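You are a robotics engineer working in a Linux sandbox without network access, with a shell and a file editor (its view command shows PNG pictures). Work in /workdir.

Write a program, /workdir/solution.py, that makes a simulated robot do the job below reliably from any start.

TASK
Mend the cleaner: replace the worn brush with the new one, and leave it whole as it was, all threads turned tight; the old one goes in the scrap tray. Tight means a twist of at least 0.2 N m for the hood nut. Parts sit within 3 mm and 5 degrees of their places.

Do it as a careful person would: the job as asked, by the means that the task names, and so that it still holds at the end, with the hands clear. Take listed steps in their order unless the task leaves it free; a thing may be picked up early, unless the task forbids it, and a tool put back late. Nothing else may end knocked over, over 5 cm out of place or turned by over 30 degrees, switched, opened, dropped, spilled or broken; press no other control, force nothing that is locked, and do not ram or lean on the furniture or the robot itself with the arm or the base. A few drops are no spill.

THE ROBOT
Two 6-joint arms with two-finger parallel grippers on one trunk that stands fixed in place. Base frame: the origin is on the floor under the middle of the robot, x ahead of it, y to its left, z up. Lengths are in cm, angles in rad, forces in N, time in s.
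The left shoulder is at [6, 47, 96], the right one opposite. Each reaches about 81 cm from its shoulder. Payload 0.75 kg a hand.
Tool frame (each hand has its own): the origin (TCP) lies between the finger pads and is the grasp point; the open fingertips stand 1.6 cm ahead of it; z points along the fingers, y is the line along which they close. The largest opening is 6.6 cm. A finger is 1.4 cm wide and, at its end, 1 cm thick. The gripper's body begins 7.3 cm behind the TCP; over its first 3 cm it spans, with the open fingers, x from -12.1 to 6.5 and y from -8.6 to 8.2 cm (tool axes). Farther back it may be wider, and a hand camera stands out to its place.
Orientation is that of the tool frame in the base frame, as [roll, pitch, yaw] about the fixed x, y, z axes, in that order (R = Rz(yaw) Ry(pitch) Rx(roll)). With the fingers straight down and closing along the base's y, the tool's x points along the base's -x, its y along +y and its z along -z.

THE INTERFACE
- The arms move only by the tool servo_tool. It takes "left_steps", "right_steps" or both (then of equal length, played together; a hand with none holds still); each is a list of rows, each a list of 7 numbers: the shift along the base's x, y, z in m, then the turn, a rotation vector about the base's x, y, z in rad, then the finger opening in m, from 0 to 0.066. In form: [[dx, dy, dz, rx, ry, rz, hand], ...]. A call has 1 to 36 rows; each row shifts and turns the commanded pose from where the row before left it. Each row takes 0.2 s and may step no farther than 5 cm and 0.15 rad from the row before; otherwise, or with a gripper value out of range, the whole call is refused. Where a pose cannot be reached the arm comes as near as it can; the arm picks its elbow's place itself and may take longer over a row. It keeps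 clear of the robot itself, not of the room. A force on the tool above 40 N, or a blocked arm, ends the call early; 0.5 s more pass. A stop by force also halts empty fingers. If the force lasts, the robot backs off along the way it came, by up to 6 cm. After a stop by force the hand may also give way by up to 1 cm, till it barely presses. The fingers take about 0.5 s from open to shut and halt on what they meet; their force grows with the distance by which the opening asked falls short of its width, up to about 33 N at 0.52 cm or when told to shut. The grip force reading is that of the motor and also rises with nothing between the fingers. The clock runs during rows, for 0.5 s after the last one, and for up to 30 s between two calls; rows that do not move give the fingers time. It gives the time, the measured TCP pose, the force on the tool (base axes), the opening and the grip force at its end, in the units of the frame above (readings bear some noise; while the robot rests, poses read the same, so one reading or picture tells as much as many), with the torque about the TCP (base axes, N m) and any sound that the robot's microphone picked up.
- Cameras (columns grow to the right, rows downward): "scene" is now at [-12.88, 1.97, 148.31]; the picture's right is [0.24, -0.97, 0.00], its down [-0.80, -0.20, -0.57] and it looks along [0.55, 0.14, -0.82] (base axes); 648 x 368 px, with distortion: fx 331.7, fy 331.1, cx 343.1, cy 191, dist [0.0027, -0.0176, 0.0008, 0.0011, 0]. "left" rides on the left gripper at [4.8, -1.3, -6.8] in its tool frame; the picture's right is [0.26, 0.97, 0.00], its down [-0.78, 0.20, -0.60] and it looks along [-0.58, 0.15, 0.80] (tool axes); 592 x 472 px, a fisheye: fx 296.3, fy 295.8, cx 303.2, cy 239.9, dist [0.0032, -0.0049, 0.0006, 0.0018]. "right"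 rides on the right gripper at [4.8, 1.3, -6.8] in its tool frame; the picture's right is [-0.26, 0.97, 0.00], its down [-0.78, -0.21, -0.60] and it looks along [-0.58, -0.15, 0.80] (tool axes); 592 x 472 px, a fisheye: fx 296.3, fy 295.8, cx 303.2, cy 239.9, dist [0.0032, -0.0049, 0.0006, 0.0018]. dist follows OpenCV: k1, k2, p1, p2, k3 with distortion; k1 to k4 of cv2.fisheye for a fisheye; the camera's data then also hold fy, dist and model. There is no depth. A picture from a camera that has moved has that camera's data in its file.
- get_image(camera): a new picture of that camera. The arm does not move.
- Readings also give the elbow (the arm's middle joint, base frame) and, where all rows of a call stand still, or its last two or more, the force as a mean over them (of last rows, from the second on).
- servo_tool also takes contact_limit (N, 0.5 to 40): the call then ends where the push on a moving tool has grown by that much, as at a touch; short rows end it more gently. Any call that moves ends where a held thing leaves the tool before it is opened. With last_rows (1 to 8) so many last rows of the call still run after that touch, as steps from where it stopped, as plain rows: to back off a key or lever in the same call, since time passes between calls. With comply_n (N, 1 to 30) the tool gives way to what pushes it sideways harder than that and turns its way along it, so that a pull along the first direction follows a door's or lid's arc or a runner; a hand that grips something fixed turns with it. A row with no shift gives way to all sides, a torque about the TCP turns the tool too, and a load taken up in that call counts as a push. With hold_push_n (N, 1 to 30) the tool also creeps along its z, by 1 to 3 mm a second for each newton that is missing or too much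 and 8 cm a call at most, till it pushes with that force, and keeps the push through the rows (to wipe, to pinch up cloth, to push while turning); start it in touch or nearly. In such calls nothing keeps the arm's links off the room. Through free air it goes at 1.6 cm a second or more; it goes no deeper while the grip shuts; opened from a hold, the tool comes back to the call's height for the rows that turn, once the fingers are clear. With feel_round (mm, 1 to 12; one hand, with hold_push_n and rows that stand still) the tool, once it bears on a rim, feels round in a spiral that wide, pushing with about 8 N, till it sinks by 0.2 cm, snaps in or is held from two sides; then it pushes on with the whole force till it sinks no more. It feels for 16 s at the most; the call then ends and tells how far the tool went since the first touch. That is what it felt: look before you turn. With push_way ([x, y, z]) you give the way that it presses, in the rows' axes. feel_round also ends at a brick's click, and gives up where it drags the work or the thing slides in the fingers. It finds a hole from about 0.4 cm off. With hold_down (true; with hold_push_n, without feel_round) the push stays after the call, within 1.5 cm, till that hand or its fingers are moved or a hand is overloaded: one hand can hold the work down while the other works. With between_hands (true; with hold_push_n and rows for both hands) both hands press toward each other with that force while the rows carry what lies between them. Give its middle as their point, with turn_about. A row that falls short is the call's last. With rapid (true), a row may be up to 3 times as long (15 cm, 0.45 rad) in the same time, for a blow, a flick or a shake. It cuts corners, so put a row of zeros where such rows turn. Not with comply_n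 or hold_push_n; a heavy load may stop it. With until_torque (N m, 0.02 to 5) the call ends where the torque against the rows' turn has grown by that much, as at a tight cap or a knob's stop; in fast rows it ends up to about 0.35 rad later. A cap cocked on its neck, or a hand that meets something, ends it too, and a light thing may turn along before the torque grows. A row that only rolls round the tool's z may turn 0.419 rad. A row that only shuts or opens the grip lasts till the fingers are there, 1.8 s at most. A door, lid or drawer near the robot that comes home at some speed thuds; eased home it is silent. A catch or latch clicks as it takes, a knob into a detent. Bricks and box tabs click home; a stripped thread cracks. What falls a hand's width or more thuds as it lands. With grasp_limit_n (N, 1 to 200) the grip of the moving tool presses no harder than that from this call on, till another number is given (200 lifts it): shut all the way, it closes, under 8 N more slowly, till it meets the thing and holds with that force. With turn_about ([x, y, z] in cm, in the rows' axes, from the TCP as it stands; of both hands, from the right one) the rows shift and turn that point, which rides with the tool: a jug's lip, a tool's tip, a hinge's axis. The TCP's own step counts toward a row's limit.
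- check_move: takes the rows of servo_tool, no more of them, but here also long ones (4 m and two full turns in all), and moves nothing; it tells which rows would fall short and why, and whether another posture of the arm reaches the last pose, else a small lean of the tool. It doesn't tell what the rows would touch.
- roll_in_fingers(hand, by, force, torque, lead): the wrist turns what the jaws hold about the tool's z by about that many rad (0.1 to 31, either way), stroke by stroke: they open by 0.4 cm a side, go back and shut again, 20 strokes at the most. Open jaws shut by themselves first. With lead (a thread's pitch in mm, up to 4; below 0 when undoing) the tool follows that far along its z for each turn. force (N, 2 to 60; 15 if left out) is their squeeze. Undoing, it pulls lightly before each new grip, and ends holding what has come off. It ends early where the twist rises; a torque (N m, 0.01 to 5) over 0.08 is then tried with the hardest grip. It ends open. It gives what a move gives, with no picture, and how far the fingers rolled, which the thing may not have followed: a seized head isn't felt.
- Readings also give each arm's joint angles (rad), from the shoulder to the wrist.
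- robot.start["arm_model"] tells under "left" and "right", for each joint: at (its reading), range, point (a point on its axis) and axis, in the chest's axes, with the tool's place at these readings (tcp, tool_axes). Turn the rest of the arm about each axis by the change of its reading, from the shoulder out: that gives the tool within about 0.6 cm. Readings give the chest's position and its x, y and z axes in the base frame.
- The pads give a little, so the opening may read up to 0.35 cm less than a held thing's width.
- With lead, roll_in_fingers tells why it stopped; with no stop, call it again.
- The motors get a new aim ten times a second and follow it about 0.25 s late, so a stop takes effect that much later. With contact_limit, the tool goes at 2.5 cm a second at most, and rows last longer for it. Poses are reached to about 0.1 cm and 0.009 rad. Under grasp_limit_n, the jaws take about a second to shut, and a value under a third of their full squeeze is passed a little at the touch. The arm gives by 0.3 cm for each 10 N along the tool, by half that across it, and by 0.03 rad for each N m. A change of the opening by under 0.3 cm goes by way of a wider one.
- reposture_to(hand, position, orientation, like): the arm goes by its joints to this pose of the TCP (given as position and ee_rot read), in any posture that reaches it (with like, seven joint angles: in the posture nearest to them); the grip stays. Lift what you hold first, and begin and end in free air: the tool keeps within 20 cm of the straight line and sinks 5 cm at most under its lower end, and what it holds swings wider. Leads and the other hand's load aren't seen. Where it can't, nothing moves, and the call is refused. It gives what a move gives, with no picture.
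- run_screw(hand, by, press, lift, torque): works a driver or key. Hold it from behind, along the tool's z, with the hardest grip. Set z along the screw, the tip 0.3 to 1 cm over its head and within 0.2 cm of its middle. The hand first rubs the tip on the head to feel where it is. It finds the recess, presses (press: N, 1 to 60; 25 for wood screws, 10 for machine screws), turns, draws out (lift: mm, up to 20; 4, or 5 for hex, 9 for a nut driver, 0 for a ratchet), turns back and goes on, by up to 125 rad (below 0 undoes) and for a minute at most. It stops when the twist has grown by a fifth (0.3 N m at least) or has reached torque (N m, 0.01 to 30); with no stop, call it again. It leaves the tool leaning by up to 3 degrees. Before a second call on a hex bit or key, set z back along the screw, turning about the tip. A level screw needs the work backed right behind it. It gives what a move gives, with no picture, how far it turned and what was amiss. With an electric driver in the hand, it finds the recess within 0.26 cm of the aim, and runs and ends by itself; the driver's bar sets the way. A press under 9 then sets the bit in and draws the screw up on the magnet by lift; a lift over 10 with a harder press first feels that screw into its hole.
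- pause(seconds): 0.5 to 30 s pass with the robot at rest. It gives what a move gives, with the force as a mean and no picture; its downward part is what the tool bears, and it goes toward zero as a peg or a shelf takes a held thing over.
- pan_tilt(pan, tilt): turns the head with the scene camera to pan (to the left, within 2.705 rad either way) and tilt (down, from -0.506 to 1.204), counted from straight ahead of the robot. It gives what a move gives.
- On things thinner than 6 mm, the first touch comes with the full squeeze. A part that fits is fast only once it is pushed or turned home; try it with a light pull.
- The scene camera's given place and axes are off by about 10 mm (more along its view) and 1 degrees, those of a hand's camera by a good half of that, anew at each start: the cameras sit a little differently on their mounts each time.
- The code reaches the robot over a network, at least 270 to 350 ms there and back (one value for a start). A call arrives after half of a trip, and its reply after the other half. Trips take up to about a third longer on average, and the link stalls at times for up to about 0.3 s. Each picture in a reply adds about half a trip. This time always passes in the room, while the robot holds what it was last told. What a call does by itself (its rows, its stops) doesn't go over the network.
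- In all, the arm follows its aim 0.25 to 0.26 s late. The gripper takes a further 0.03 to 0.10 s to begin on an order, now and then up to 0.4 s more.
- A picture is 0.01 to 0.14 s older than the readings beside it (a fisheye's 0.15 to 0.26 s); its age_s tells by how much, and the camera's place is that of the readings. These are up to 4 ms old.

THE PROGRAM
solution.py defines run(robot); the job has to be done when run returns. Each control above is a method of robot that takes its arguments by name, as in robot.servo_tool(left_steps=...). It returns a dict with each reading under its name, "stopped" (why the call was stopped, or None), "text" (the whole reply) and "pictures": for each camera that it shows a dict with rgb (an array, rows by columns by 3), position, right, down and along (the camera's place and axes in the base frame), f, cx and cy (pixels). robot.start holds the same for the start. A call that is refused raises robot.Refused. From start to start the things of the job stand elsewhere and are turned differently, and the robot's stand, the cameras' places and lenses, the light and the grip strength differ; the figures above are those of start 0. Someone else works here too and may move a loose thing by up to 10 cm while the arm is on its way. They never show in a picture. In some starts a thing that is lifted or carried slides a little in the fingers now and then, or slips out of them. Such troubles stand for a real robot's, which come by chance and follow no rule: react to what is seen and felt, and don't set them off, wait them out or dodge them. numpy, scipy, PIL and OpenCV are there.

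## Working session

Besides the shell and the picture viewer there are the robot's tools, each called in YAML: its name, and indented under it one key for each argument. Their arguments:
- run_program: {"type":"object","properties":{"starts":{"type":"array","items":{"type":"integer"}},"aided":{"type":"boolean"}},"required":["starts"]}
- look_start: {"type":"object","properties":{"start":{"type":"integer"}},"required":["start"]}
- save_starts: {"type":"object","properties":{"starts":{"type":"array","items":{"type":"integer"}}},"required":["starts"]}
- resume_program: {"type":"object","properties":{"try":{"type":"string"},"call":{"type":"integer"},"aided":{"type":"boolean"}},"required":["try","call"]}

Start 0 reads:
t: 0.0
left_position: [33.58, 25.06, 110.4]
left_ee_rot: [3.135, -0.008, 3.139]
left_force: [-0.1, -0.1, -0.1]
left_moment: [0.0, 0.05, 0.0]
left_finger_gap: 6.61
left_finger_force: 0.1
left_joint angles: [0.675, -0.003, 0.0, 1.429, -0.002, 1.73, 0.672]
left_elbow: [10.41, 43.31, 125.83]
right_position: [28.84, 0.93, 101.2]
right_ee_rot: [-3.127, -0.01, -3.138]
right_force: [-0.2, 1.3, -0.1]
right_moment: [0.02, -0.03, 0.0]
right_finger_gap: 6.63
right_finger_force: 0.1
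right_joint angles: [1.126, 0.714, 0.0, 0.641, 0.002, 1.806, 1.122]
right_elbow: [16.22, -25.22, 114.76]
chest position: [-0.01, -0.01, 96.07]
chest axes: [[1.0, 0.0, 0.0], [0.0, 1.0, 0.0], [0.0, 0.0, 1.0]]
head pan, tilt: [0.246, 0.962]
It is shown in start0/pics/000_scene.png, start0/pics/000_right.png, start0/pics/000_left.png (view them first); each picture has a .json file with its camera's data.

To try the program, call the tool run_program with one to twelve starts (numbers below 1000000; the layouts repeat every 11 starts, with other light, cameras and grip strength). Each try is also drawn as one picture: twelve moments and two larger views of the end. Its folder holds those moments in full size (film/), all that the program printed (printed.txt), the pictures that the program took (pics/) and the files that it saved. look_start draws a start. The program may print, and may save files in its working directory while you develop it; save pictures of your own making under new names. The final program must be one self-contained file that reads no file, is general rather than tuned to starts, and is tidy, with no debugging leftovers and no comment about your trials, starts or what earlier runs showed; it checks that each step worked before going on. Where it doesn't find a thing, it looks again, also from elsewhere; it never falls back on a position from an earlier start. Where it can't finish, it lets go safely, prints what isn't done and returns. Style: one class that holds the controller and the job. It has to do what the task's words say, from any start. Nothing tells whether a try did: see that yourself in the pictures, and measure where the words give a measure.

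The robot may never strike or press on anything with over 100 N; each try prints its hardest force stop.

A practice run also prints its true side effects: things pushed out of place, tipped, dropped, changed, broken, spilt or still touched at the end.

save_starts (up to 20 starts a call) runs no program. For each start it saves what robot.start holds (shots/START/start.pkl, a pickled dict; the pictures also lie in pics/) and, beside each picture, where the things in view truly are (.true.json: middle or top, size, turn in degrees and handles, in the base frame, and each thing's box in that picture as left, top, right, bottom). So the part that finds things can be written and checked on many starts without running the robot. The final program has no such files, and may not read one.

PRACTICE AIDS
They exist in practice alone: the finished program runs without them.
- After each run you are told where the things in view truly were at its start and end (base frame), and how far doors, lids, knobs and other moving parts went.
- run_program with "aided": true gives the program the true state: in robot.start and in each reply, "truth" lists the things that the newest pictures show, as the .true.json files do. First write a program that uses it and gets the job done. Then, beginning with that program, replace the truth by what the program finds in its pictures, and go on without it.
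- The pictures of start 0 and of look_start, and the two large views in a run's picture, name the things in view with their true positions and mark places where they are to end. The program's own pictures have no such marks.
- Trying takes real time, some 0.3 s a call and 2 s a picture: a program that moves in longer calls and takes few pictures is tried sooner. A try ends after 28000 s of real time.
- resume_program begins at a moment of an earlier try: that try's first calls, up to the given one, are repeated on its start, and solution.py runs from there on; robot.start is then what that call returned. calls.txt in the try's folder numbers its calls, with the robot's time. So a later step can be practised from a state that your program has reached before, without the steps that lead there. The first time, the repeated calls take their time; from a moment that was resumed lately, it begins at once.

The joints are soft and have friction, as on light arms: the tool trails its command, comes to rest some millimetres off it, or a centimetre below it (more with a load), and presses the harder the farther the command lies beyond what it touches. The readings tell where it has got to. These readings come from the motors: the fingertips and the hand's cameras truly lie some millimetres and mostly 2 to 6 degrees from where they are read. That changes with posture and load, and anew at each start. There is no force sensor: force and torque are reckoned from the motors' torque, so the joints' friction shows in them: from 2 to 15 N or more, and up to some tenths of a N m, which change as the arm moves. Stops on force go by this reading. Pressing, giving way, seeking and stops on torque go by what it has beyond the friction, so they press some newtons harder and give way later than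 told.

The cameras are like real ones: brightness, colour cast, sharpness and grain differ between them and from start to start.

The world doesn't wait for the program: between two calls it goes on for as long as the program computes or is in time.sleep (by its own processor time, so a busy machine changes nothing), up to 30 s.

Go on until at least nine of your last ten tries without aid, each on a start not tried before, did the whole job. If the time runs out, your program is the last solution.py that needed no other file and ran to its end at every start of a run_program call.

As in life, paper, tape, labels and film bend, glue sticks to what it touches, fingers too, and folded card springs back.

```bash
cd /workdir; ls -laR . | head -50; cat start0/pics/*.json; nproc; free -g; python3 -c "import numpy, scipy, cv2, PIL; print(numpy.__version__, scipy.__version__, cv2.__version__, PIL.__version__)"; python3 --version
```

```text
.:
total 16
drwxr-xr-x  4 agent agent 4096 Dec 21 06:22 .
drwxr-xr-x 22 root  root  4096 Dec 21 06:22 ..
drwxr-xr-x  2 agent agent 4096 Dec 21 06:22 pics
drwxr-xr-x  3 agent agent 4096 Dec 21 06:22 start0

./pics:
total 8
drwxr-xr-x 2 agent agent 4096 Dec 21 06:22 .
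drwxr-xr-x 4 agent agent 4096 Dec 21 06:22 ..

./start0:
total 12
drwxr-xr-x 3 agent agent 4096 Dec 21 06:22 .
drwxr-xr-x 4 agent agent 4096 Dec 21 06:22 ..
drwxr-xr-x 2 agent agent 4096 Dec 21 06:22 pics

./start0/pics:
total 1044
drwxr-xr-x 2 agent agent   4096 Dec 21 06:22 .
drwxr-xr-x 3 agent agent   4096 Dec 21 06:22 ..
-rw-r--r-- 1 agent agent    270 Jan  1  1970 000_left.json
-rw-r--r-- 1 agent agent 374887 Jan  1  1970 000_left.png
-rw-r--r-- 1 agent agent    271 Jan  1  1970 000_right.json
-rw-r--r-- 1 agent agent 344170 Jan  1  1970 000_right.png
-rw-r--r-- 1 agent agent    274 Jan  1  1970 000_scene.json
-rw-r--r-- 1 agent agent 320408 Jan  1  1970 000_scene.png
{"position": [28.67, 23.75, 117.2], "right": [-0.255, 0.9669, 0.0104], "down": [0.7809, 0.1995, 0.5919], "along": [0.5702, 0.1591, -0.8059], "f": 296.3, "cx": 303.2, "cy": 239.9, "fy": 295.8, "dist": [0.0032, -0.0049, 0.0006, 0.0018], "model": "fisheye", "age_s": 0.175}{"position": [24.0, 2.25, 108.08], "right": [0.252, 0.9676, -0.0179], "down": [0.7816, -0.1926, 0.5934], "along": [0.5707, -0.1634, -0.8047], "f": 296.3, "cx": 303.2, "cy": 239.9, "fy": 295.8, "dist": [0.0032, -0.0049, 0.0006, 0.0018], "model": "fisheye", "age_s": 0.175}{"position": [-12.88, 1.97, 148.31], "right": [0.2444, -0.9697, 0.0], "down": [-0.7954, -0.2005, -0.5719], "along": [0.5546, 0.1398, -0.8203], "f": 331.7, "cx": 343.1, "cy": 191.0, "fy": 331.1, "dist": [0.0027, -0.0176, 0.0008, 0.0011, 0], "model": "radial", "age_s": 0.094}2
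               total        used        free      shared  buff/cache   available
Mem:               3           0           3           0           0           3
Swap:              0           0           0
2.3.5 1.16.1 4.12.0 12.3.0
Python 3.13.15
```

View /workdir/start0/pics/000_scene.png

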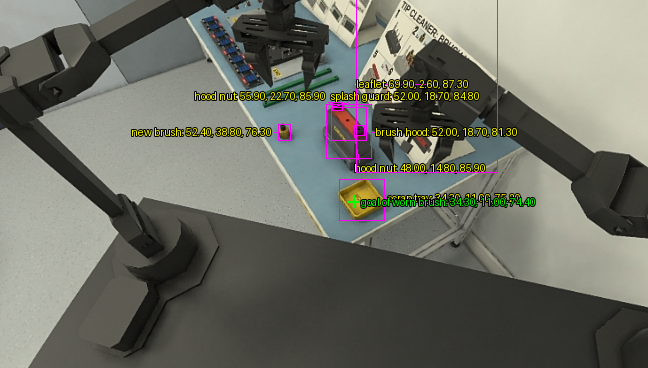

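View /workdir/start0/pics/000_right.png

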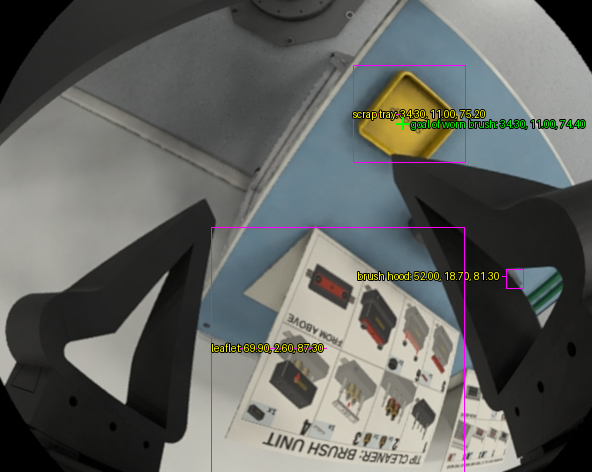

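View /workdir/start0/pics/000_left.png

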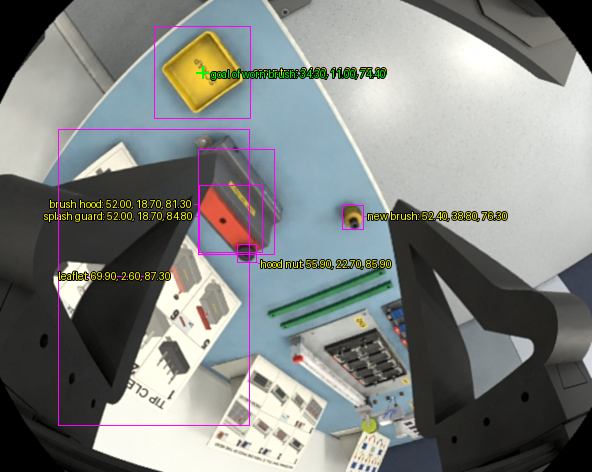

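save_starts:
  starts: [0,1,2,3,4,5,6,7,8,9,10]

```text
shots/0: start.pkl, pics/000_scene.true.json, pics/000_right.true.json, pics/000_left.true.json
shots/1: start.pkl, pics/000_scene.true.json, pics/000_right.true.json, pics/000_left.true.json
shots/2: start.pkl, pics/000_scene.true.json, pics/000_right.true.json, pics/000_left.true.json
shots/3: start.pkl, pics/000_scene.true.json, pics/000_right.true.json, pics/000_left.true.json
shots/4: start.pkl, pics/000_scene.true.json, pics/000_right.true.json, pics/000_left.true.json
shots/5: start.pkl, pics/000_scene.true.json, pics/000_right.true.json, pics/000_left.true.json
shots/6: start.pkl, pics/000_scene.true.json, pics/000_right.true.json, pics/000_left.true.json
shots/7: start.pkl, pics/000_scene.true.json, pics/000_right.true.json, pics/000_left.true.json
shots/8: start.pkl, pics/000_scene.true.json, pics/000_right.true.json, pics/000_left.true.json
shots/9: start.pkl, pics/000_scene.true.json, pics/000_right.true.json, pics/000_left.true.json
shots/10: start.pkl, pics/000_scene.true.json, pics/000_right.true.json, pics/000_left.true.json
```

look_start:
  start: 1

```text
t: 0.0
left_position: [35.82, 21.38, 104.94]
left_ee_rot: [3.133, -0.011, 3.14]
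left_force: [-0.9, -0.2, 0.7]
left_moment: [0.02, 0.0, 0.01]
left_finger_gap: 6.62
left_finger_force: 0.1
left_joint angles: [0.709, 0.124, 0.0, 1.45, 0.0, 1.581, 0.705]
left_elbow: [13.38, 40.88, 124.89]
right_position: [27.84, -7.38, 106.78]
right_ee_rot: [-3.126, -0.008, -3.136]
right_force: [0.9, -0.7, -0.2]
right_moment: [0.01, -0.04, 0.04]
right_finger_gap: 6.63
right_finger_force: 0.1
right_joint angles: [1.066, 0.349, 0.0, 1.073, 0.002, 1.737, 1.059]
right_elbow: [13.73, -33.31, 122.44]
chest position: [-0.07, -0.04, 96.12]
chest axes: [[1.0, 0.0, 0.0], [0.0, 1.0, 0.0], [0.0, 0.0, 1.0]]
head pan, tilt: [0.178, 1.005]
pictures: runs/002_start1/pics/000_scene.png, runs/002_start1/pics/000_right.png, runs/002_start1/pics/000_left.png
```

```bash
cd /workdir; ls shots/0 shots/0/pics; for c in scene left right; do cat shots/0/pics/000_$c.true.json; echo; done; python3 -c "
import pickle
d=pickle.load(open('shots/0/start.pkl','rb'))
for k,v in d.items():
    if k=='pictures':
        for c,p in v.items(): print(c,{a:(b if a!='rgb' else b.shape) for a,b in p.items()})
    else: print(k,':',v)
"
```

```text
shots/0:
pics
start.pkl

shots/0/pics:
000_left.json
000_left.png
000_left.true.json
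000_right.json
000_right.png
000_right.true.json
000_scene.json
000_scene.png
000_scene.true.json
{"time_s": 0.0, "things": [{"name": "new brush", "centre": [52.4, 38.8, 76.3], "size": [3.0, 3.0, 4.6], "yaw": 24.0, "tilt": 0, "foot_top_z": [74.0, 78.6], "box": [278, 124, 290, 140]}, {"name": "brush hood", "centre": [52.0, 18.7, 81.3], "size": [14.6, 5.2, 6.1], "yaw": -135.0, "tilt": 0, "foot_top_z": [78.3, 84.4], "box": [326, 104, 371, 158]}, {"name": "splash guard", "centre": [52.0, 18.7, 84.8], "size": [13.4, 3.2, 0.8], "yaw": -135.0, "tilt": 0, "foot_top_z": [84.4, 85.2], "box": [331, 107, 366, 140]}, {"name": "hood nut", "centre": [55.9, 22.7, 85.9], "size": [2.5, 2.5, 1.4], "yaw": -135.0, "tilt": 0, "foot_top_z": [85.2, 86.6], "box": [332, 102, 342, 110]}, {"name": "hood nut", "centre": [48.0, 14.8, 85.9], "size": [2.5, 2.5, 1.4], "yaw": -135.0, "tilt": 0, "foot_top_z": [85.2, 86.6], "box": [354, 125, 364, 135]}, {"name": "scrap", "top": [34.3, 11.0, 74.4], "size": [8.4, 8.4], "yaw": -135.0}, {"name": "scrap tray", "centre": [34.3, 11.0, 75.2], "size": [9.0, 9.0, 2.5], "yaw": -135.0, "tilt": 0, "foot_top_z": [74.0, 76.5], "box": [339, 179, 384, 220]}, {"name": "leaflet", "centre": [69.9, 2.6, 87.3], "size": [42.0, 19.3, 26.5], "yaw": -142.0, "tilt": 0, "foot_top_z": [74.0, 100.5], "box": [356, -3, 497, 172]}]}
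{"time_s": 0.0, "things": [{"name": "new brush", "centre": [52.4, 38.8, 76.3], "size": [3.0, 3.0, 4.6], "yaw": 24.0, "tilt": 0, "foot_top_z": [74.0, 78.6], "box": [342, 205, 363, 229]}, {"name": "brush hood", "centre": [52.0, 18.7, 81.3], "size": [14.6, 5.2, 6.1], "yaw": -135.0, "tilt": 0, "foot_top_z": [78.3, 84.4], "box": [198, 149, 274, 254]}, {"name": "splash guard", "centre": [52.0, 18.7, 84.8], "size": [13.4, 3.2, 0.8], "yaw": -135.0, "tilt": 0, "foot_top_z": [84.4, 85.2], "box": [199, 185, 262, 252]}, {"name": "hood nut", "centre": [55.9, 22.7, 85.9], "size": [2.5, 2.5, 1.4], "yaw": -135.0, "tilt": 0, "foot_top_z": [85.2, 86.6], "box": [237, 244, 256, 262]}, {"name": "hood nut", "centre": [48.0, 14.8, 85.9], "size": [2.5, 2.5, 1.4], "yaw": -135.0, "tilt": 0, "foot_top_z": [85.2, 86.6]}, {"name": "scrap", "top": [34.3, 11.0, 74.4], "size": [8.4, 8.4], "yaw": -135.0}, {"name": "scrap tray", "centre": [34.3, 11.0, 75.2], "size": [9.0, 9.0, 2.5], "yaw": -135.0, "tilt": 0, "foot_top_z": [74.0, 76.5], "box": [154, 26, 250, 118]}, {"name": "leaflet", "centre": [69.9, 2.6, 87.3], "size": [42.0, 19.3, 26.5], "yaw": -142.0, "tilt": 0, "foot_top_z": [74.0, 100.5], "box": [58, 129, 249, 425]}]}
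{"time_s": 0.0, "things": [{"name": "new brush", "centre": [52.4, 38.8, 76.3], "size": [3.0, 3.0, 4.6], "yaw": 24.0, "tilt": 0, "foot_top_z": [74.0, 78.6]}, {"name": "brush hood", "centre": [52.0, 18.7, 81.3], "size": [14.6, 5.2, 6.1], "yaw": -135.0, "tilt": 0, "foot_top_z": [78.3, 84.4], "box": [506, 269, 523, 288]}, {"name": "splash guard", "centre": [52.0, 18.7, 84.8], "size": [13.4, 3.2, 0.8], "yaw": -135.0, "tilt": 0, "foot_top_z": [84.4, 85.2]}, {"name": "hood nut", "centre": [55.9, 22.7, 85.9], "size": [2.5, 2.5, 1.4], "yaw": -135.0, "tilt": 0, "foot_top_z": [85.2, 86.6]}, {"name": "hood nut", "centre": [48.0, 14.8, 85.9], "size": [2.5, 2.5, 1.4], "yaw": -135.0, "tilt": 0, "foot_top_z": [85.2, 86.6]}, {"name": "scrap", "top": [34.3, 11.0, 74.4], "size": [8.4, 8.4], "yaw": -135.0}, {"name": "scrap tray", "centre": [34.3, 11.0, 75.2], "size": [9.0, 9.0, 2.5], "yaw": -135.0, "tilt": 0, "foot_top_z": [74.0, 76.5], "box": [353, 65, 465, 162]}, {"name": "leaflet", "centre": [69.9, 2.6, 87.3], "size": [42.0, 19.3, 26.5], "yaw": -142.0, "tilt": 0, "foot_top_z": [74.0, 100.5], "box": [211, 227, 464, 473]}]}
stopped : None
text : t: 0.0
left_position: [33.58, 25.06, 110.4]
left_ee_rot: [3.135, -0.008, 3.139]
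left_force: [-0.1, -0.1, -0.1]
left_moment: [0.0, 0.05, 0.0]
left_finger_gap: 6.61
left_finger_force: 0.1
left_joint angles: [0.675, -0.003, 0.0, 1.429, -0.002, 1.73, 0.672]
left_elbow: [10.41, 43.31, 125.83]
right_position: [28.84, 0.93, 101.2]
right_ee_rot: [-3.127, -0.01, -3.138]
right_force: [-0.2, 1.3, -0.1]
right_moment: [0.02, -0.03, 0.0]
right_finger_gap: 6.63
right_finger_force: 0.1
right_joint angles: [1.126, 0.714, 0.0, 0.641, 0.002, 1.806, 1.122]
right_elbow: [16.22, -25.22, 114.76]
chest position: [-0.01, -0.01, 96.07]
chest axes: [[1.0, 0.0, 0.0], [0.0, 1.0, 0.0], [0.0, 0.0, 1.0]]
head pan, tilt: [0.246, 0.962]
t : 0.0
left_position : [33.58, 25.06, 110.4]
left_ee_rot : [3.135, -0.008, 3.139]
left_force : [-0.1, -0.1, -0.1]
left_moment : [0.0, 0.05, 0.0]
left_finger_gap : 6.61
left_finger_force : 0.1
left_joint angles : [0.675, -0.003, 0.0, 1.429, -0.002, 1.73, 0.672]
left_elbow : [10.41, 43.31, 125.83]
right_position : [28.84, 0.93, 101.2]
right_ee_rot : [-3.127, -0.01, -3.138]
right_force : [-0.2, 1.3, -0.1]
right_moment : [0.02, -0.03, 0.0]
right_finger_gap : 6.63
right_finger_force : 0.1
right_joint angles : [1.126, 0.714, 0.0, 0.641, 0.002, 1.806, 1.122]
right_elbow : [16.22, -25.22, 114.76]
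chest position : [-0.01, -0.01, 96.07]
chest axes : [[1.0, 0.0, 0.0], [0.0, 1.0, 0.0], [0.0, 0.0, 1.0]]
head pan, tilt : [0.246, 0.962]
scene {'position': array([-12.88,   1.97, 148.31]), 'right': array([ 0.2444, -0.9697,  0.    ]), 'down': array([-0.7954, -0.2005, -0.5719]), 'along': array([ 0.5546,  0.1398, -0.8203]), 'f': 331.7, 'cx': 343.1, 'cy': 191.0, 'fy': 331.1, 'dist': array([ 0.0027, -0.0176,  0.0008,  0.0011,  0.    ]), 'model': 'radial', 'age_s': 0.094, 'rgb': (368, 648, 3)}
right {'position': array([ 24.  ,   2.25, 108.08]), 'right': array([ 0.252 ,  0.9676, -0.0179]), 'down': array([ 0.7816, -0.1926,  0.5934]), 'along': array([ 0.5707, -0.1634, -0.8047]), 'f': 296.3, 'cx': 303.2, 'cy': 239.9, 'fy': 295.8, 'dist': array([ 0.0032, -0.0049,  0.0006,  0.0018]), 'model': 'fisheye', 'age_s': 0.175, 'rgb': (472, 592, 3)}
left {'position': array([ 28.67,  23.75, 117.2 ]), 'right': array([-0.255 ,  0.9669,  0.0104]), 'down': array([0.7809, 0.1995, 0.5919]), 'along': array([ 0.5702,  0.1591, -0.8059]), 'f': 296.3, 'cx': 303.2, 'cy': 239.9, 'fy': 295.8, 'dist': array([ 0.0032, -0.0049,  0.0006,  0.0018]), 'model': 'fisheye', 'age_s': 0.175, 'rgb': (472, 592, 3)}
```

```bash
cd /workdir; python3 -c "
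from PIL import Image
ims=[Image.open(f'shots/{i}/pics/000_scene.png') for i in range(11)]
W,H=ims[0].size
m=Image.new('RGB',(W*3,H*4))
for i,im in enumerate(ims): m.paste(im,((i%3)*W,(i//3)*H))
m.save('pics/m_scene.png')
for c in ['left','right']:
    ims=[Image.open(f'shots/{i}/pics/000_{c}.png') for i in range(11)]
    W,H=ims[0].size
    m=Image.new('RGB',(W*4,H*3))
    for i,im in enumerate(ims): m.paste(im,((i%4)*W,(i//4)*H))
    m.save(f'pics/m_{c}.png')
"
```

```text
(no output)
```

View /workdir/pics/m_scene.png

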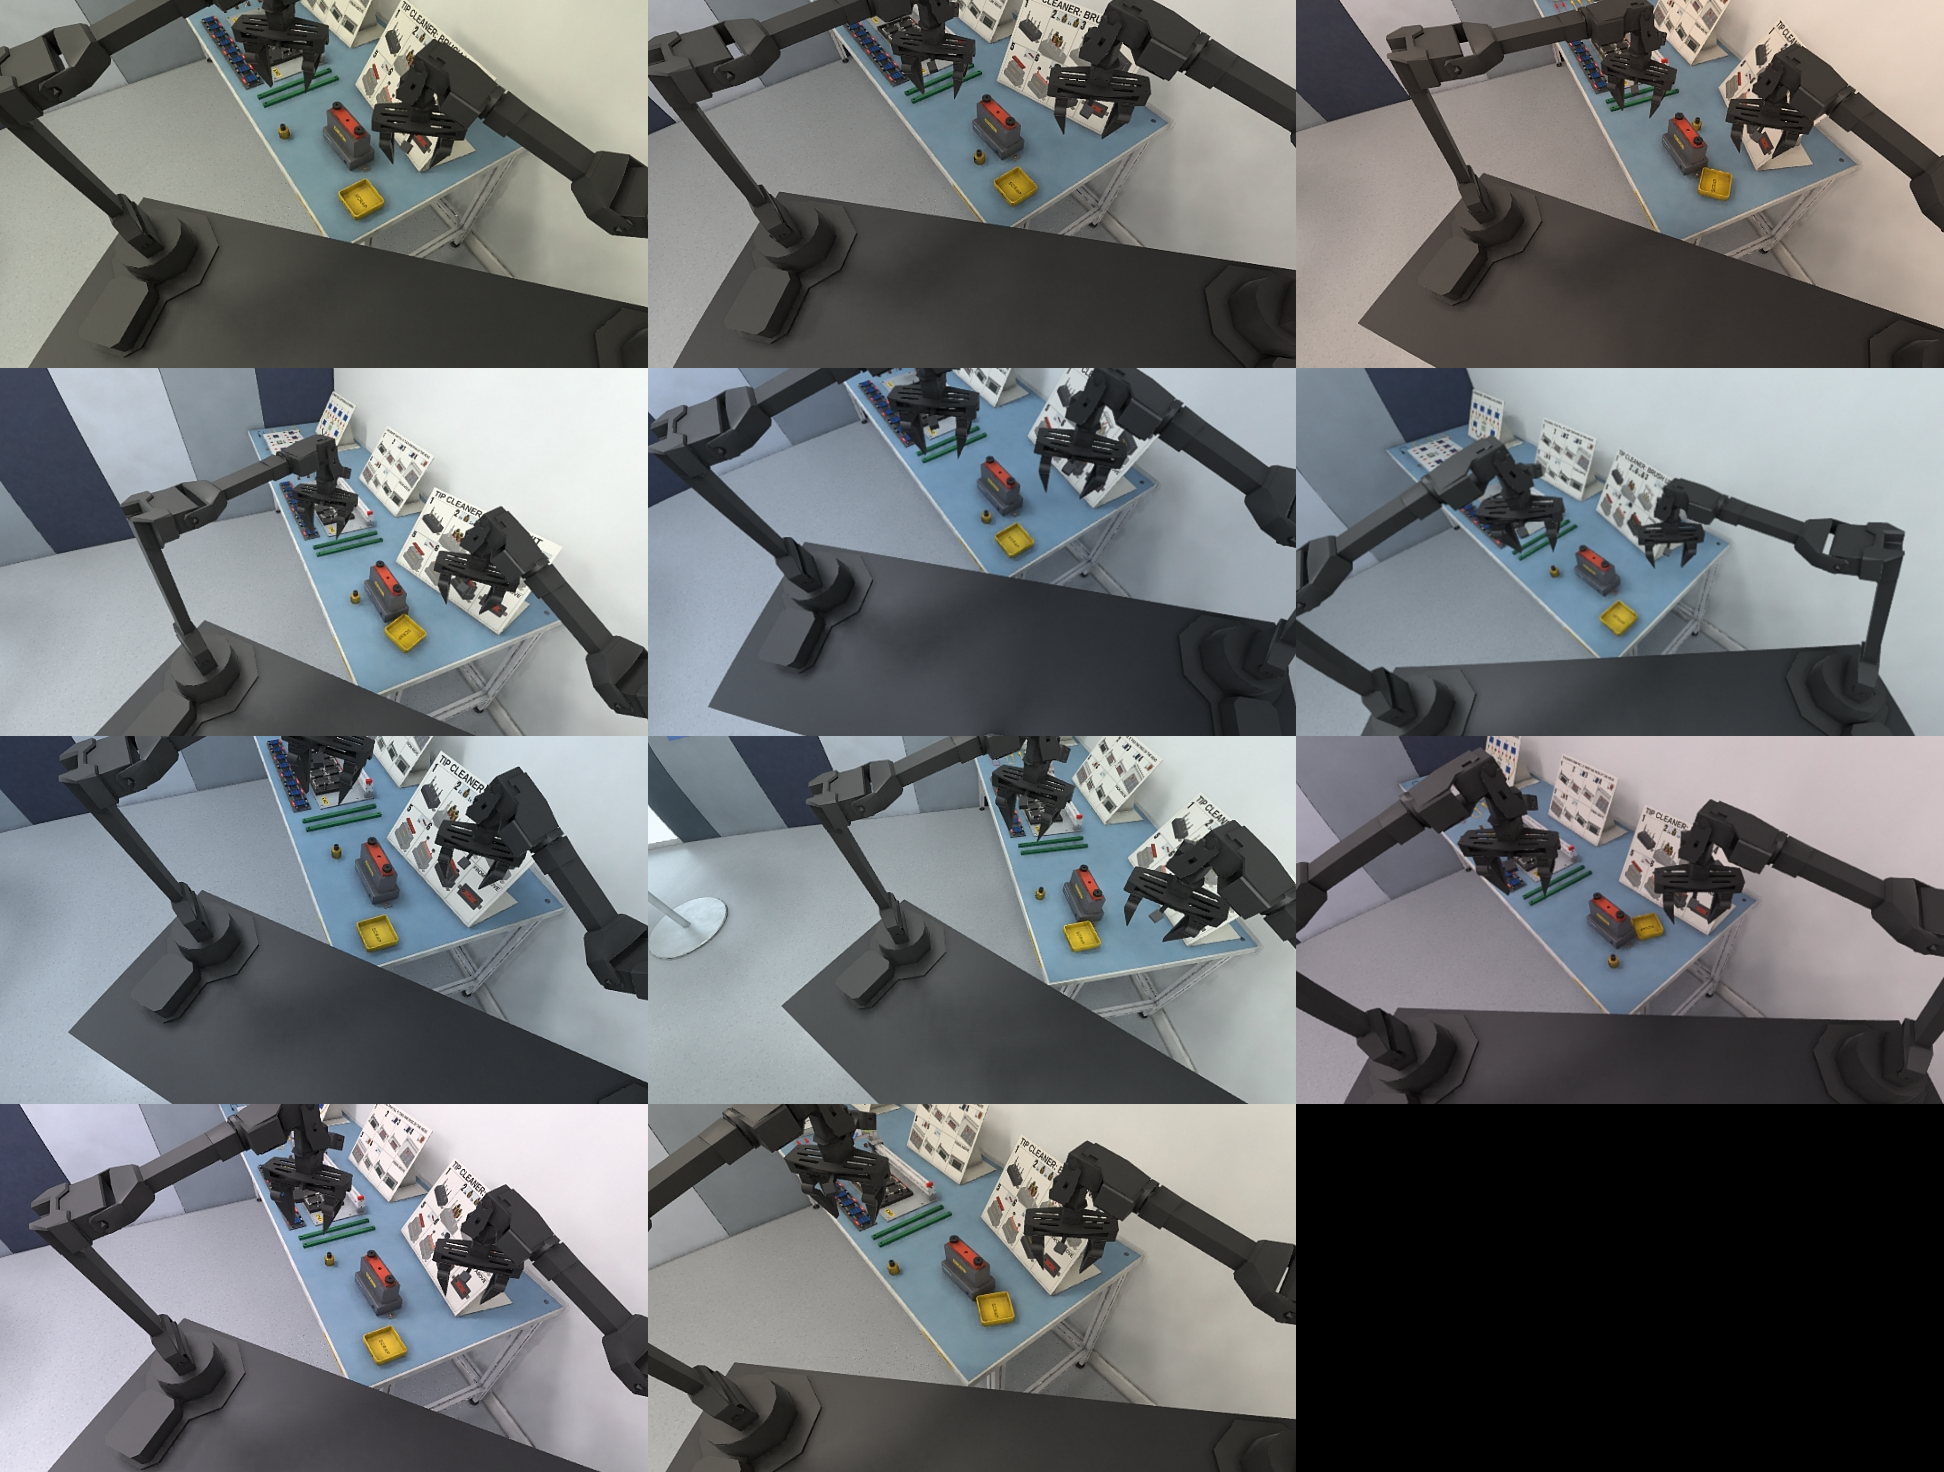

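```bash
cd /workdir; python3 -c "
import json,pickle
for i in range(11):
    d=pickle.load(open(f'shots/{i}/start.pkl','rb'))
    print('---',i,d['left_position'],d['right_position'],d['head pan, tilt'], d['chest position'])
    T={}
    for c in ['scene','left','right']:
        for t in json.load(open(f'shots/{i}/pics/000_{c}.true.json'))['things']:
            T[(t['name'],tuple(t.get('centre',t.get('top'))))]=t
    for k,t in T.items():
        print('   ',t['name'],t.get('centre',t.get('top')),t['size'],t['yaw'])
d=pickle.load(open(f'shots/0/start.pkl','rb'))
print(d.keys())
print(d.get('arm_model'))
"
```

```text
--- 0 [33.58, 25.06, 110.4] [28.84, 0.93, 101.2] [0.246, 0.962] [-0.01, -0.01, 96.07]
    new brush [52.4, 38.8, 76.3] [3.0, 3.0, 4.6] 24.0
    brush hood [52.0, 18.7, 81.3] [14.6, 5.2, 6.1] -135.0
    splash guard [52.0, 18.7, 84.8] [13.4, 3.2, 0.8] -135.0
    hood nut [55.9, 22.7, 85.9] [2.5, 2.5, 1.4] -135.0
    hood nut [48.0, 14.8, 85.9] [2.5, 2.5, 1.4] -135.0
    scrap [34.3, 11.0, 74.4] [8.4, 8.4] -135.0
    scrap tray [34.3, 11.0, 75.2] [9.0, 9.0, 2.5] -135.0
    leaflet [69.9, 2.6, 87.3] [42.0, 19.3, 26.5] -142.0
--- 1 [35.82, 21.38, 104.94] [27.84, -7.38, 106.78] [0.178, 1.005] [-0.07, -0.04, 96.12]
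    new brush [42.3, 15.6, 76.3] [3.0, 3.0, 4.6] 53.0
    brush hood [52.0, 11.7, 81.3] [14.6, 5.2, 6.1] -135.0
    splash guard [52.0, 11.7, 84.8] [13.4, 3.2, 0.8] -135.0
    hood nut [55.9, 15.6, 85.9] [2.5, 2.5, 1.4] -135.0
    hood nut [48.0, 7.7, 85.9] [2.5, 2.5, 1.4] -135.0
    scrap [34.3, 3.9, 74.4] [8.4, 8.4] -135.0
    scrap tray [34.3, 3.9, 75.2] [9.0, 9.0, 2.5] -135.0
--- 2 [35.75, 21.39, 103.59] [34.75, -5.91, 101.36] [0.365, 0.976] [-0.04, -0.03, 96.04]
    new brush [65.5, 11.0, 76.3] [3.0, 3.0, 4.6] -133.0
    brush hood [52.0, 11.7, 81.3] [14.6, 5.2, 6.1] -135.0
    splash guard [52.0, 11.7, 84.8] [13.4, 3.2, 0.8] -135.0
    hood nut [55.9, 15.6, 85.9] [2.5, 2.5, 1.4] -135.0
    hood nut [48.0, 7.7, 85.9] [2.5, 2.5, 1.4] -135.0
    scrap [42.9, -0.5, 74.6] [8.4, 8.4] 5.0
    scrap tray [42.9, -0.5, 75.5] [9.0, 9.0, 2.5] 5.0
--- 3 [40.04, 32.88, 107.1] [35.38, -1.08, 101.22] [0.414, 0.716] [-0.07, 0.07, 95.97]
    new brush [48.3, 27.8, 76.3] [3.0, 3.0, 4.6] -99.0
    brush hood [52.0, 18.8, 81.3] [14.6, 5.2, 6.1] -135.0
    splash guard [52.0, 18.8, 84.8] [13.4, 3.2, 0.8] -135.0
    hood nut [55.9, 22.7, 85.9] [2.5, 2.5, 1.4] -135.0
    hood nut [48.0, 14.8, 85.9] [2.5, 2.5, 1.4] -135.0
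    scrap [41.5, 9.4, 74.8] [8.4, 8.4] 154.0
    scrap tray [41.5, 9.3, 75.6] [9.0, 9.0, 2.5] 154.0
    leaflet [71.0, -2.0, 87.3] [42.0, 19.3, 26.5] -118.0
--- 4 [29.54, 19.17, 110.84] [28.33, -5.16, 106.35] [0.202, 1.042] [-0.02, 0.03, 96.02]
    new brush [41.1, 14.0, 76.3] [3.0, 3.0, 4.6] 1.0
    brush hood [52.0, 11.7, 81.3] [14.6, 5.2, 6.1] -135.0
    splash guard [52.0, 11.7, 84.8] [13.4, 3.2, 0.8] -135.0
    hood nut [55.9, 15.6, 85.9] [2.5, 2.5, 1.4] -135.0
    hood nut [48.0, 7.7, 85.9] [2.5, 2.5, 1.4] -135.0
    scrap [34.3, 3.9, 74.4] [8.4, 8.4] -135.0
    scrap tray [34.3, 3.9, 75.2] [9.0, 9.0, 2.5] -135.0
--- 5 [29.55, 19.7, 112.98] [33.8, -9.94, 101.44] [-0.054, 0.791] [-0.15, -0.07, 96.02]
    new brush [54.9, 27.6, 76.3] [3.0, 3.0, 4.6] 62.0
    brush hood [52.0, 11.7, 81.3] [14.6, 5.2, 6.1] -135.0
    splash guard [52.0, 11.7, 84.8] [13.4, 3.2, 0.8] -135.0
    hood nut [55.9, 15.6, 85.9] [2.5, 2.5, 1.4] -135.0
    hood nut [48.0, 7.7, 85.9] [2.5, 2.5, 1.4] -135.0
    scrap [34.3, 3.9, 74.4] [8.4, 8.4] -135.0
    scrap tray [34.3, 3.9, 75.2] [9.0, 9.0, 2.5] -135.0
--- 6 [30.74, 28.25, 114.07] [35.22, -0.86, 101.28] [0.463, 0.981] [0.06, 0.01, 96.02]
    new brush [53.6, 38.5, 76.3] [3.0, 3.0, 4.6] 60.0
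    brush hood [48.4, 22.3, 81.3] [14.6, 5.2, 6.1] -135.0
    splash guard [48.4, 22.3, 84.8] [13.4, 3.2, 0.8] -135.0
    hood nut [52.4, 26.3, 85.9] [2.5, 2.5, 1.4] -135.0
    hood nut [44.5, 18.3, 85.9] [2.5, 2.5, 1.4] -135.0
    scrap [30.8, 14.5, 74.4] [8.4, 8.4] -135.0
    scrap tray [30.8, 14.5, 75.2] [9.0, 9.0, 2.5] -135.0
    leaflet [64.3, 4.1, 87.3] [42.0, 19.3, 26.5] -125.0
--- 7 [31.48, 27.62, 113.83] [28.79, -2.95, 105.63] [0.597, 0.941] [0.04, 0.01, 96.06]
    new brush [50.6, 28.8, 76.3] [3.0, 3.0, 4.6] 52.0
    brush hood [55.5, 15.2, 81.3] [14.6, 5.2, 6.1] -135.0
    splash guard [55.5, 15.2, 84.8] [13.4, 3.2, 0.8] -135.0
    hood nut [59.5, 19.2, 85.9] [2.5, 2.5, 1.4] -135.0
    hood nut [51.5, 11.2, 85.9] [2.5, 2.5, 1.4] -135.0
    scrap [42.2, 9.4, 74.6] [8.4, 8.4] -134.0
    scrap tray [42.2, 9.4, 75.5] [9.0, 9.0, 2.5] -134.0
--- 8 [27.88, 21.8, 113.87] [27.44, -9.03, 107.9] [0.024, 0.85] [-0.09, 0.11, 95.94]
    new brush [38.0, 9.5, 76.3] [3.0, 3.0, 4.6] -131.0
    brush hood [52.0, 11.7, 81.3] [14.6, 5.2, 6.1] -135.0
    splash guard [52.0, 11.7, 84.8] [13.4, 3.2, 0.8] -135.0
    hood nut [55.9, 15.6, 85.9] [2.5, 2.5, 1.4] -135.0
    hood nut [48.0, 7.7, 85.9] [2.5, 2.5, 1.4] -135.0
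    scrap [52.9, -0.6, 74.4] [8.4, 8.4] 110.0
    scrap tray [52.9, -0.6, 75.2] [9.0, 9.0, 2.5] 110.0
--- 9 [30.87, 28.12, 113.07] [35.15, -1.93, 101.26] [0.375, 0.838] [0.03, -0.03, 95.91]
    new brush [59.3, 38.0, 76.3] [3.0, 3.0, 4.6] -85.0
    brush hood [52.0, 18.7, 81.3] [14.6, 5.2, 6.1] -135.0
    splash guard [52.0, 18.7, 84.8] [13.4, 3.2, 0.8] -135.0
    hood nut [55.9, 22.7, 85.9] [2.5, 2.5, 1.4] -135.0
    hood nut [48.0, 14.8, 85.9] [2.5, 2.5, 1.4] -135.0
    scrap [34.3, 11.0, 74.4] [8.4, 8.4] -135.0
    scrap tray [34.3, 11.0, 75.2] [9.0, 9.0, 2.5] -135.0
    leaflet [74.4, 0.0, 87.3] [42.0, 19.3, 26.5] -143.0
--- 10 [33.87, 29.63, 112.96] [34.49, -7.42, 104.06] [0.117, 0.867] [0.11, 0.01, 95.97]
    new brush [56.3, 38.2, 76.3] [3.0, 3.0, 4.6] 62.0
    brush hood [55.5, 15.2, 81.3] [14.6, 5.2, 6.1] -135.0
    splash guard [55.5, 15.2, 84.8] [13.4, 3.2, 0.8] -135.0
    hood nut [59.5, 19.2, 85.9] [2.5, 2.5, 1.4] -135.0
    hood nut [51.5, 11.2, 85.9] [2.5, 2.5, 1.4] -135.0
    scrap [44.3, 6.0, 74.6] [8.4, 8.4] -162.0
    scrap tray [44.3, 6.0, 75.5] [9.0, 9.0, 2.5] -162.0
    leaflet [74.1, -4.8, 87.3] [42.0, 19.3, 26.5] -144.0
dict_keys(['stopped', 'text', 't', 'left_position', 'left_ee_rot', 'left_force', 'left_moment', 'left_finger_gap', 'left_finger_force', 'left_joint angles', 'left_elbow', 'right_position', 'right_ee_rot', 'right_force', 'right_moment', 'right_finger_gap', 'right_finger_force', 'right_joint angles', 'right_elbow', 'chest position', 'chest axes', 'head pan, tilt', 'pictures'])
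None
```

View /workdir/pics/m_left.png

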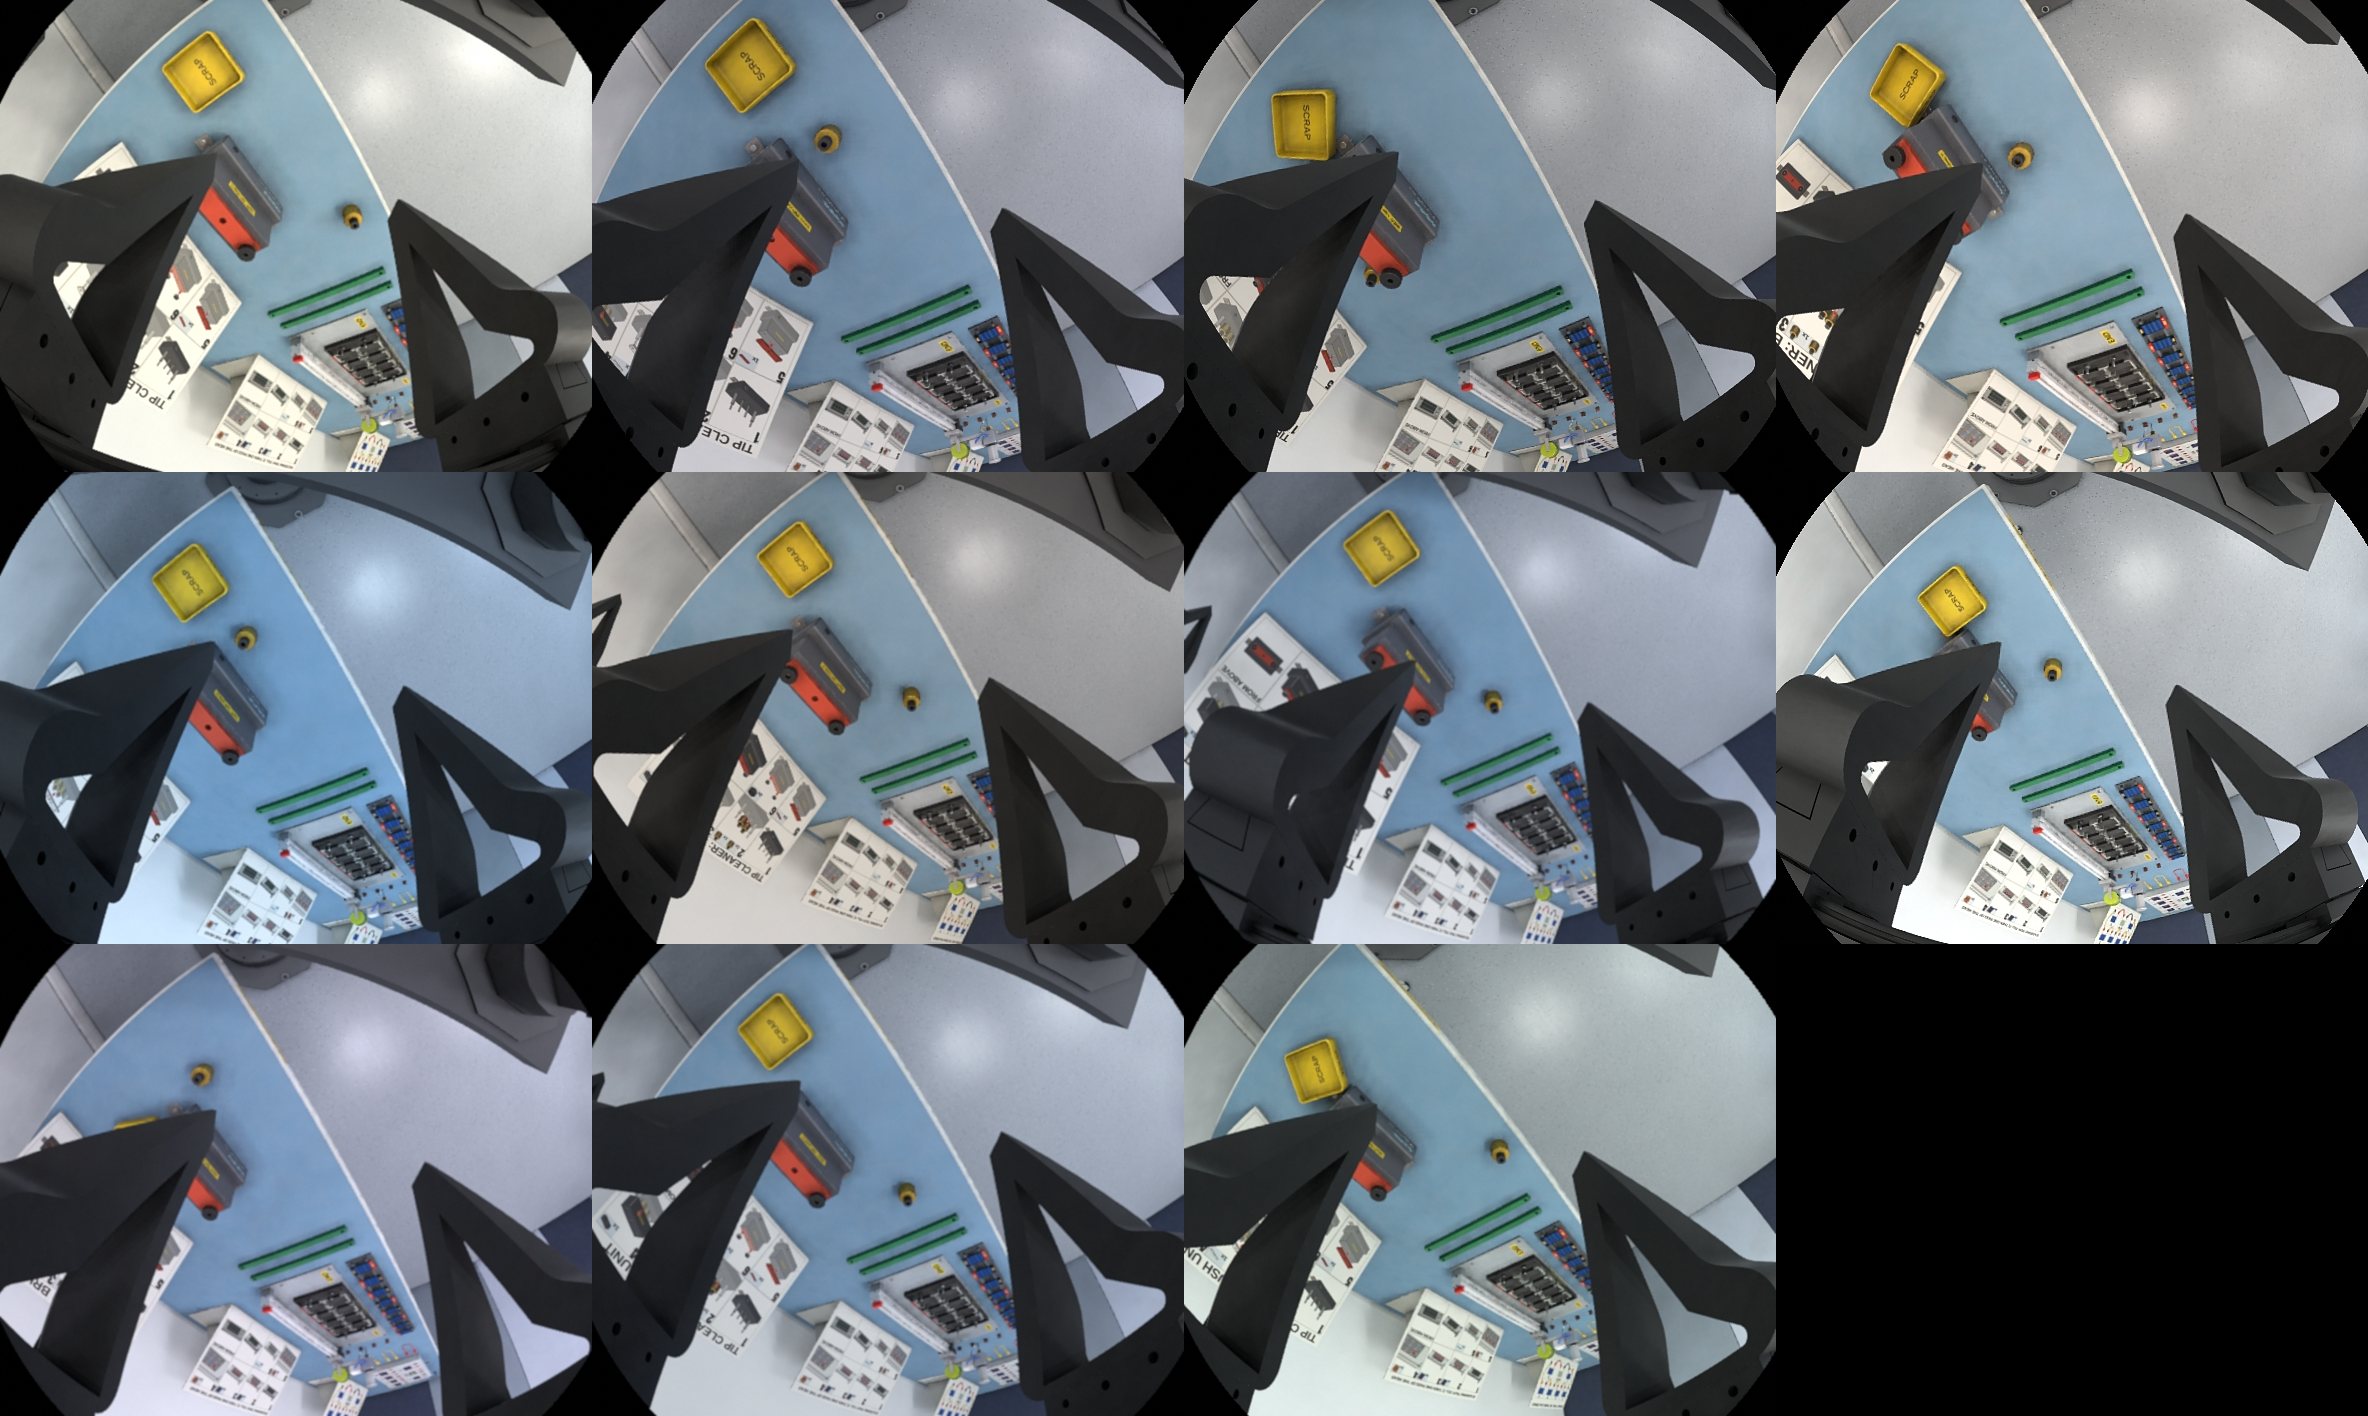

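```bash
mkdir -p /workdir/dev; cd /workdir; cat > dev/base.py <<'EOF'
import numpy as np, cv2, os, sys, pickle, time
from scipy.spatial.transform import Rotation as Rot
np.set_printoptions(precision=3, suppress=True, linewidth=200)
def unit(v):
    v=np.asarray(v,float); return v/np.linalg.norm(v)
def down(yaw):
    return Rot.from_euler('xyz',[np.pi,0,np.pi+yaw]).as_matrix()
class B:
    def __init__(s,robot):
        s.r=robot; s.last=robot.start; s.gap={'left':0.066,'right':0.066}; s.n=0
    def pose(s,h):
        return np.array(s.last[h+'_position']), Rot.from_euler('xyz',s.last[h+'_ee_rot']).as_matrix()
    def show(s,h,tag=''):
        l=s.last
        print(tag,'t',l['t'],'p',l[h+'_position'],'r',l[h+'_ee_rot'],'F',l[h+'_force'],'M',l[h+'_moment'],'gap',l[h+'_finger_gap'],l[h+'_finger_force'],'q',l[h+'_joint angles'],'stop',l['stopped'])
    def rows(s,h,rows,**k):
        s.last=s.r.servo_tool(**{h+'_steps':[list(map(float,r)) for r in rows]},**k); return s.last
    def rel(s,h,d,w=(0,0,0),n=None,gap=None,still=0,**k):
        d=np.array(d,float); w=np.array(w,float)
        if gap is not None: s.gap[h]=gap
        if n is None: n=int(max(1,np.ceil(np.linalg.norm(d)/2.5),np.ceil(np.linalg.norm(w)/0.12)))
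        return s.rows(h,[[*(d/100/n),*(w/n),s.gap[h]]]*n+[[0]*6+[s.gap[h]]]*still,**k)
    def goto(s,h,p,R,**k):
        p0,R0=s.pose(h)
        return s.rel(h,np.array(p)-p0,Rot.from_matrix(R@R0.T).as_rotvec(),**k)
    def look(s,h,campos,target,xhint):
        pass
EOF
cat > solution.py <<'EOF'
import sys, os
sys.path.insert(0,'/workdir/dev')
from base import *
def run(robot):
    print(os.getcwd(), os.listdir('.'))
    print(robot.start.keys())
    print(robot.start.get('arm_model'))
    print(robot.start.get('truth'))
    print([a for a in dir(robot) if not a.startswith('_')])
    b=B(robot)
    b.show('left')
    r=b.goto('right',[25,-25,108],down(0)); print(r['text']); print(r.keys(), r['pictures'].keys())
    b.show('right')
    for i in range(3):
        b.rel('left',[0,0,0],n=2); b.show('left','still')
    b.rel('left',[2,0,0]); b.show('left','x+2')
    b.rel('left',[-2,0,0]); b.show('left','x-2')
    b.rel('left',[0,0,-2]); b.show('left','z-2')
    b.rel('left',[0,0,2]); b.show('left','z+2')
    # look at the leaflet
    cam_p=np.array([4.8,-1.3,-6.8]); 
    Rc=np.array([[0.26,0.97,0],[-0.78,0.2,-0.6],[-0.58,0.15,0.8]]).T
    n=np.array([np.cos(np.radians(128)),np.sin(np.radians(128)),0])
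    along=np.array([np.cos(np.radians(38)),np.sin(np.radians(38)),0])
    L=np.array([69.9,2.6,87.3])
    R=down(np.radians(-52))
    R=Rot.from_rotvec(np.cross([0,0,-1],-n)*0.5).as_matrix()@R
    for off,dz,dist in [(0,10,24),(-9,8,14),(9,8,14),(9,14,10),(-9,14,10)]:
        p=L+n*dist+along*off+[0,0,dz]
        b.goto('left',p,R); b.show('left','leaf')
        r=robot.get_image(camera='left')
    print(r['text'])
    robot.get_image(camera='scene')
EOF
```

```text
(no output)
```

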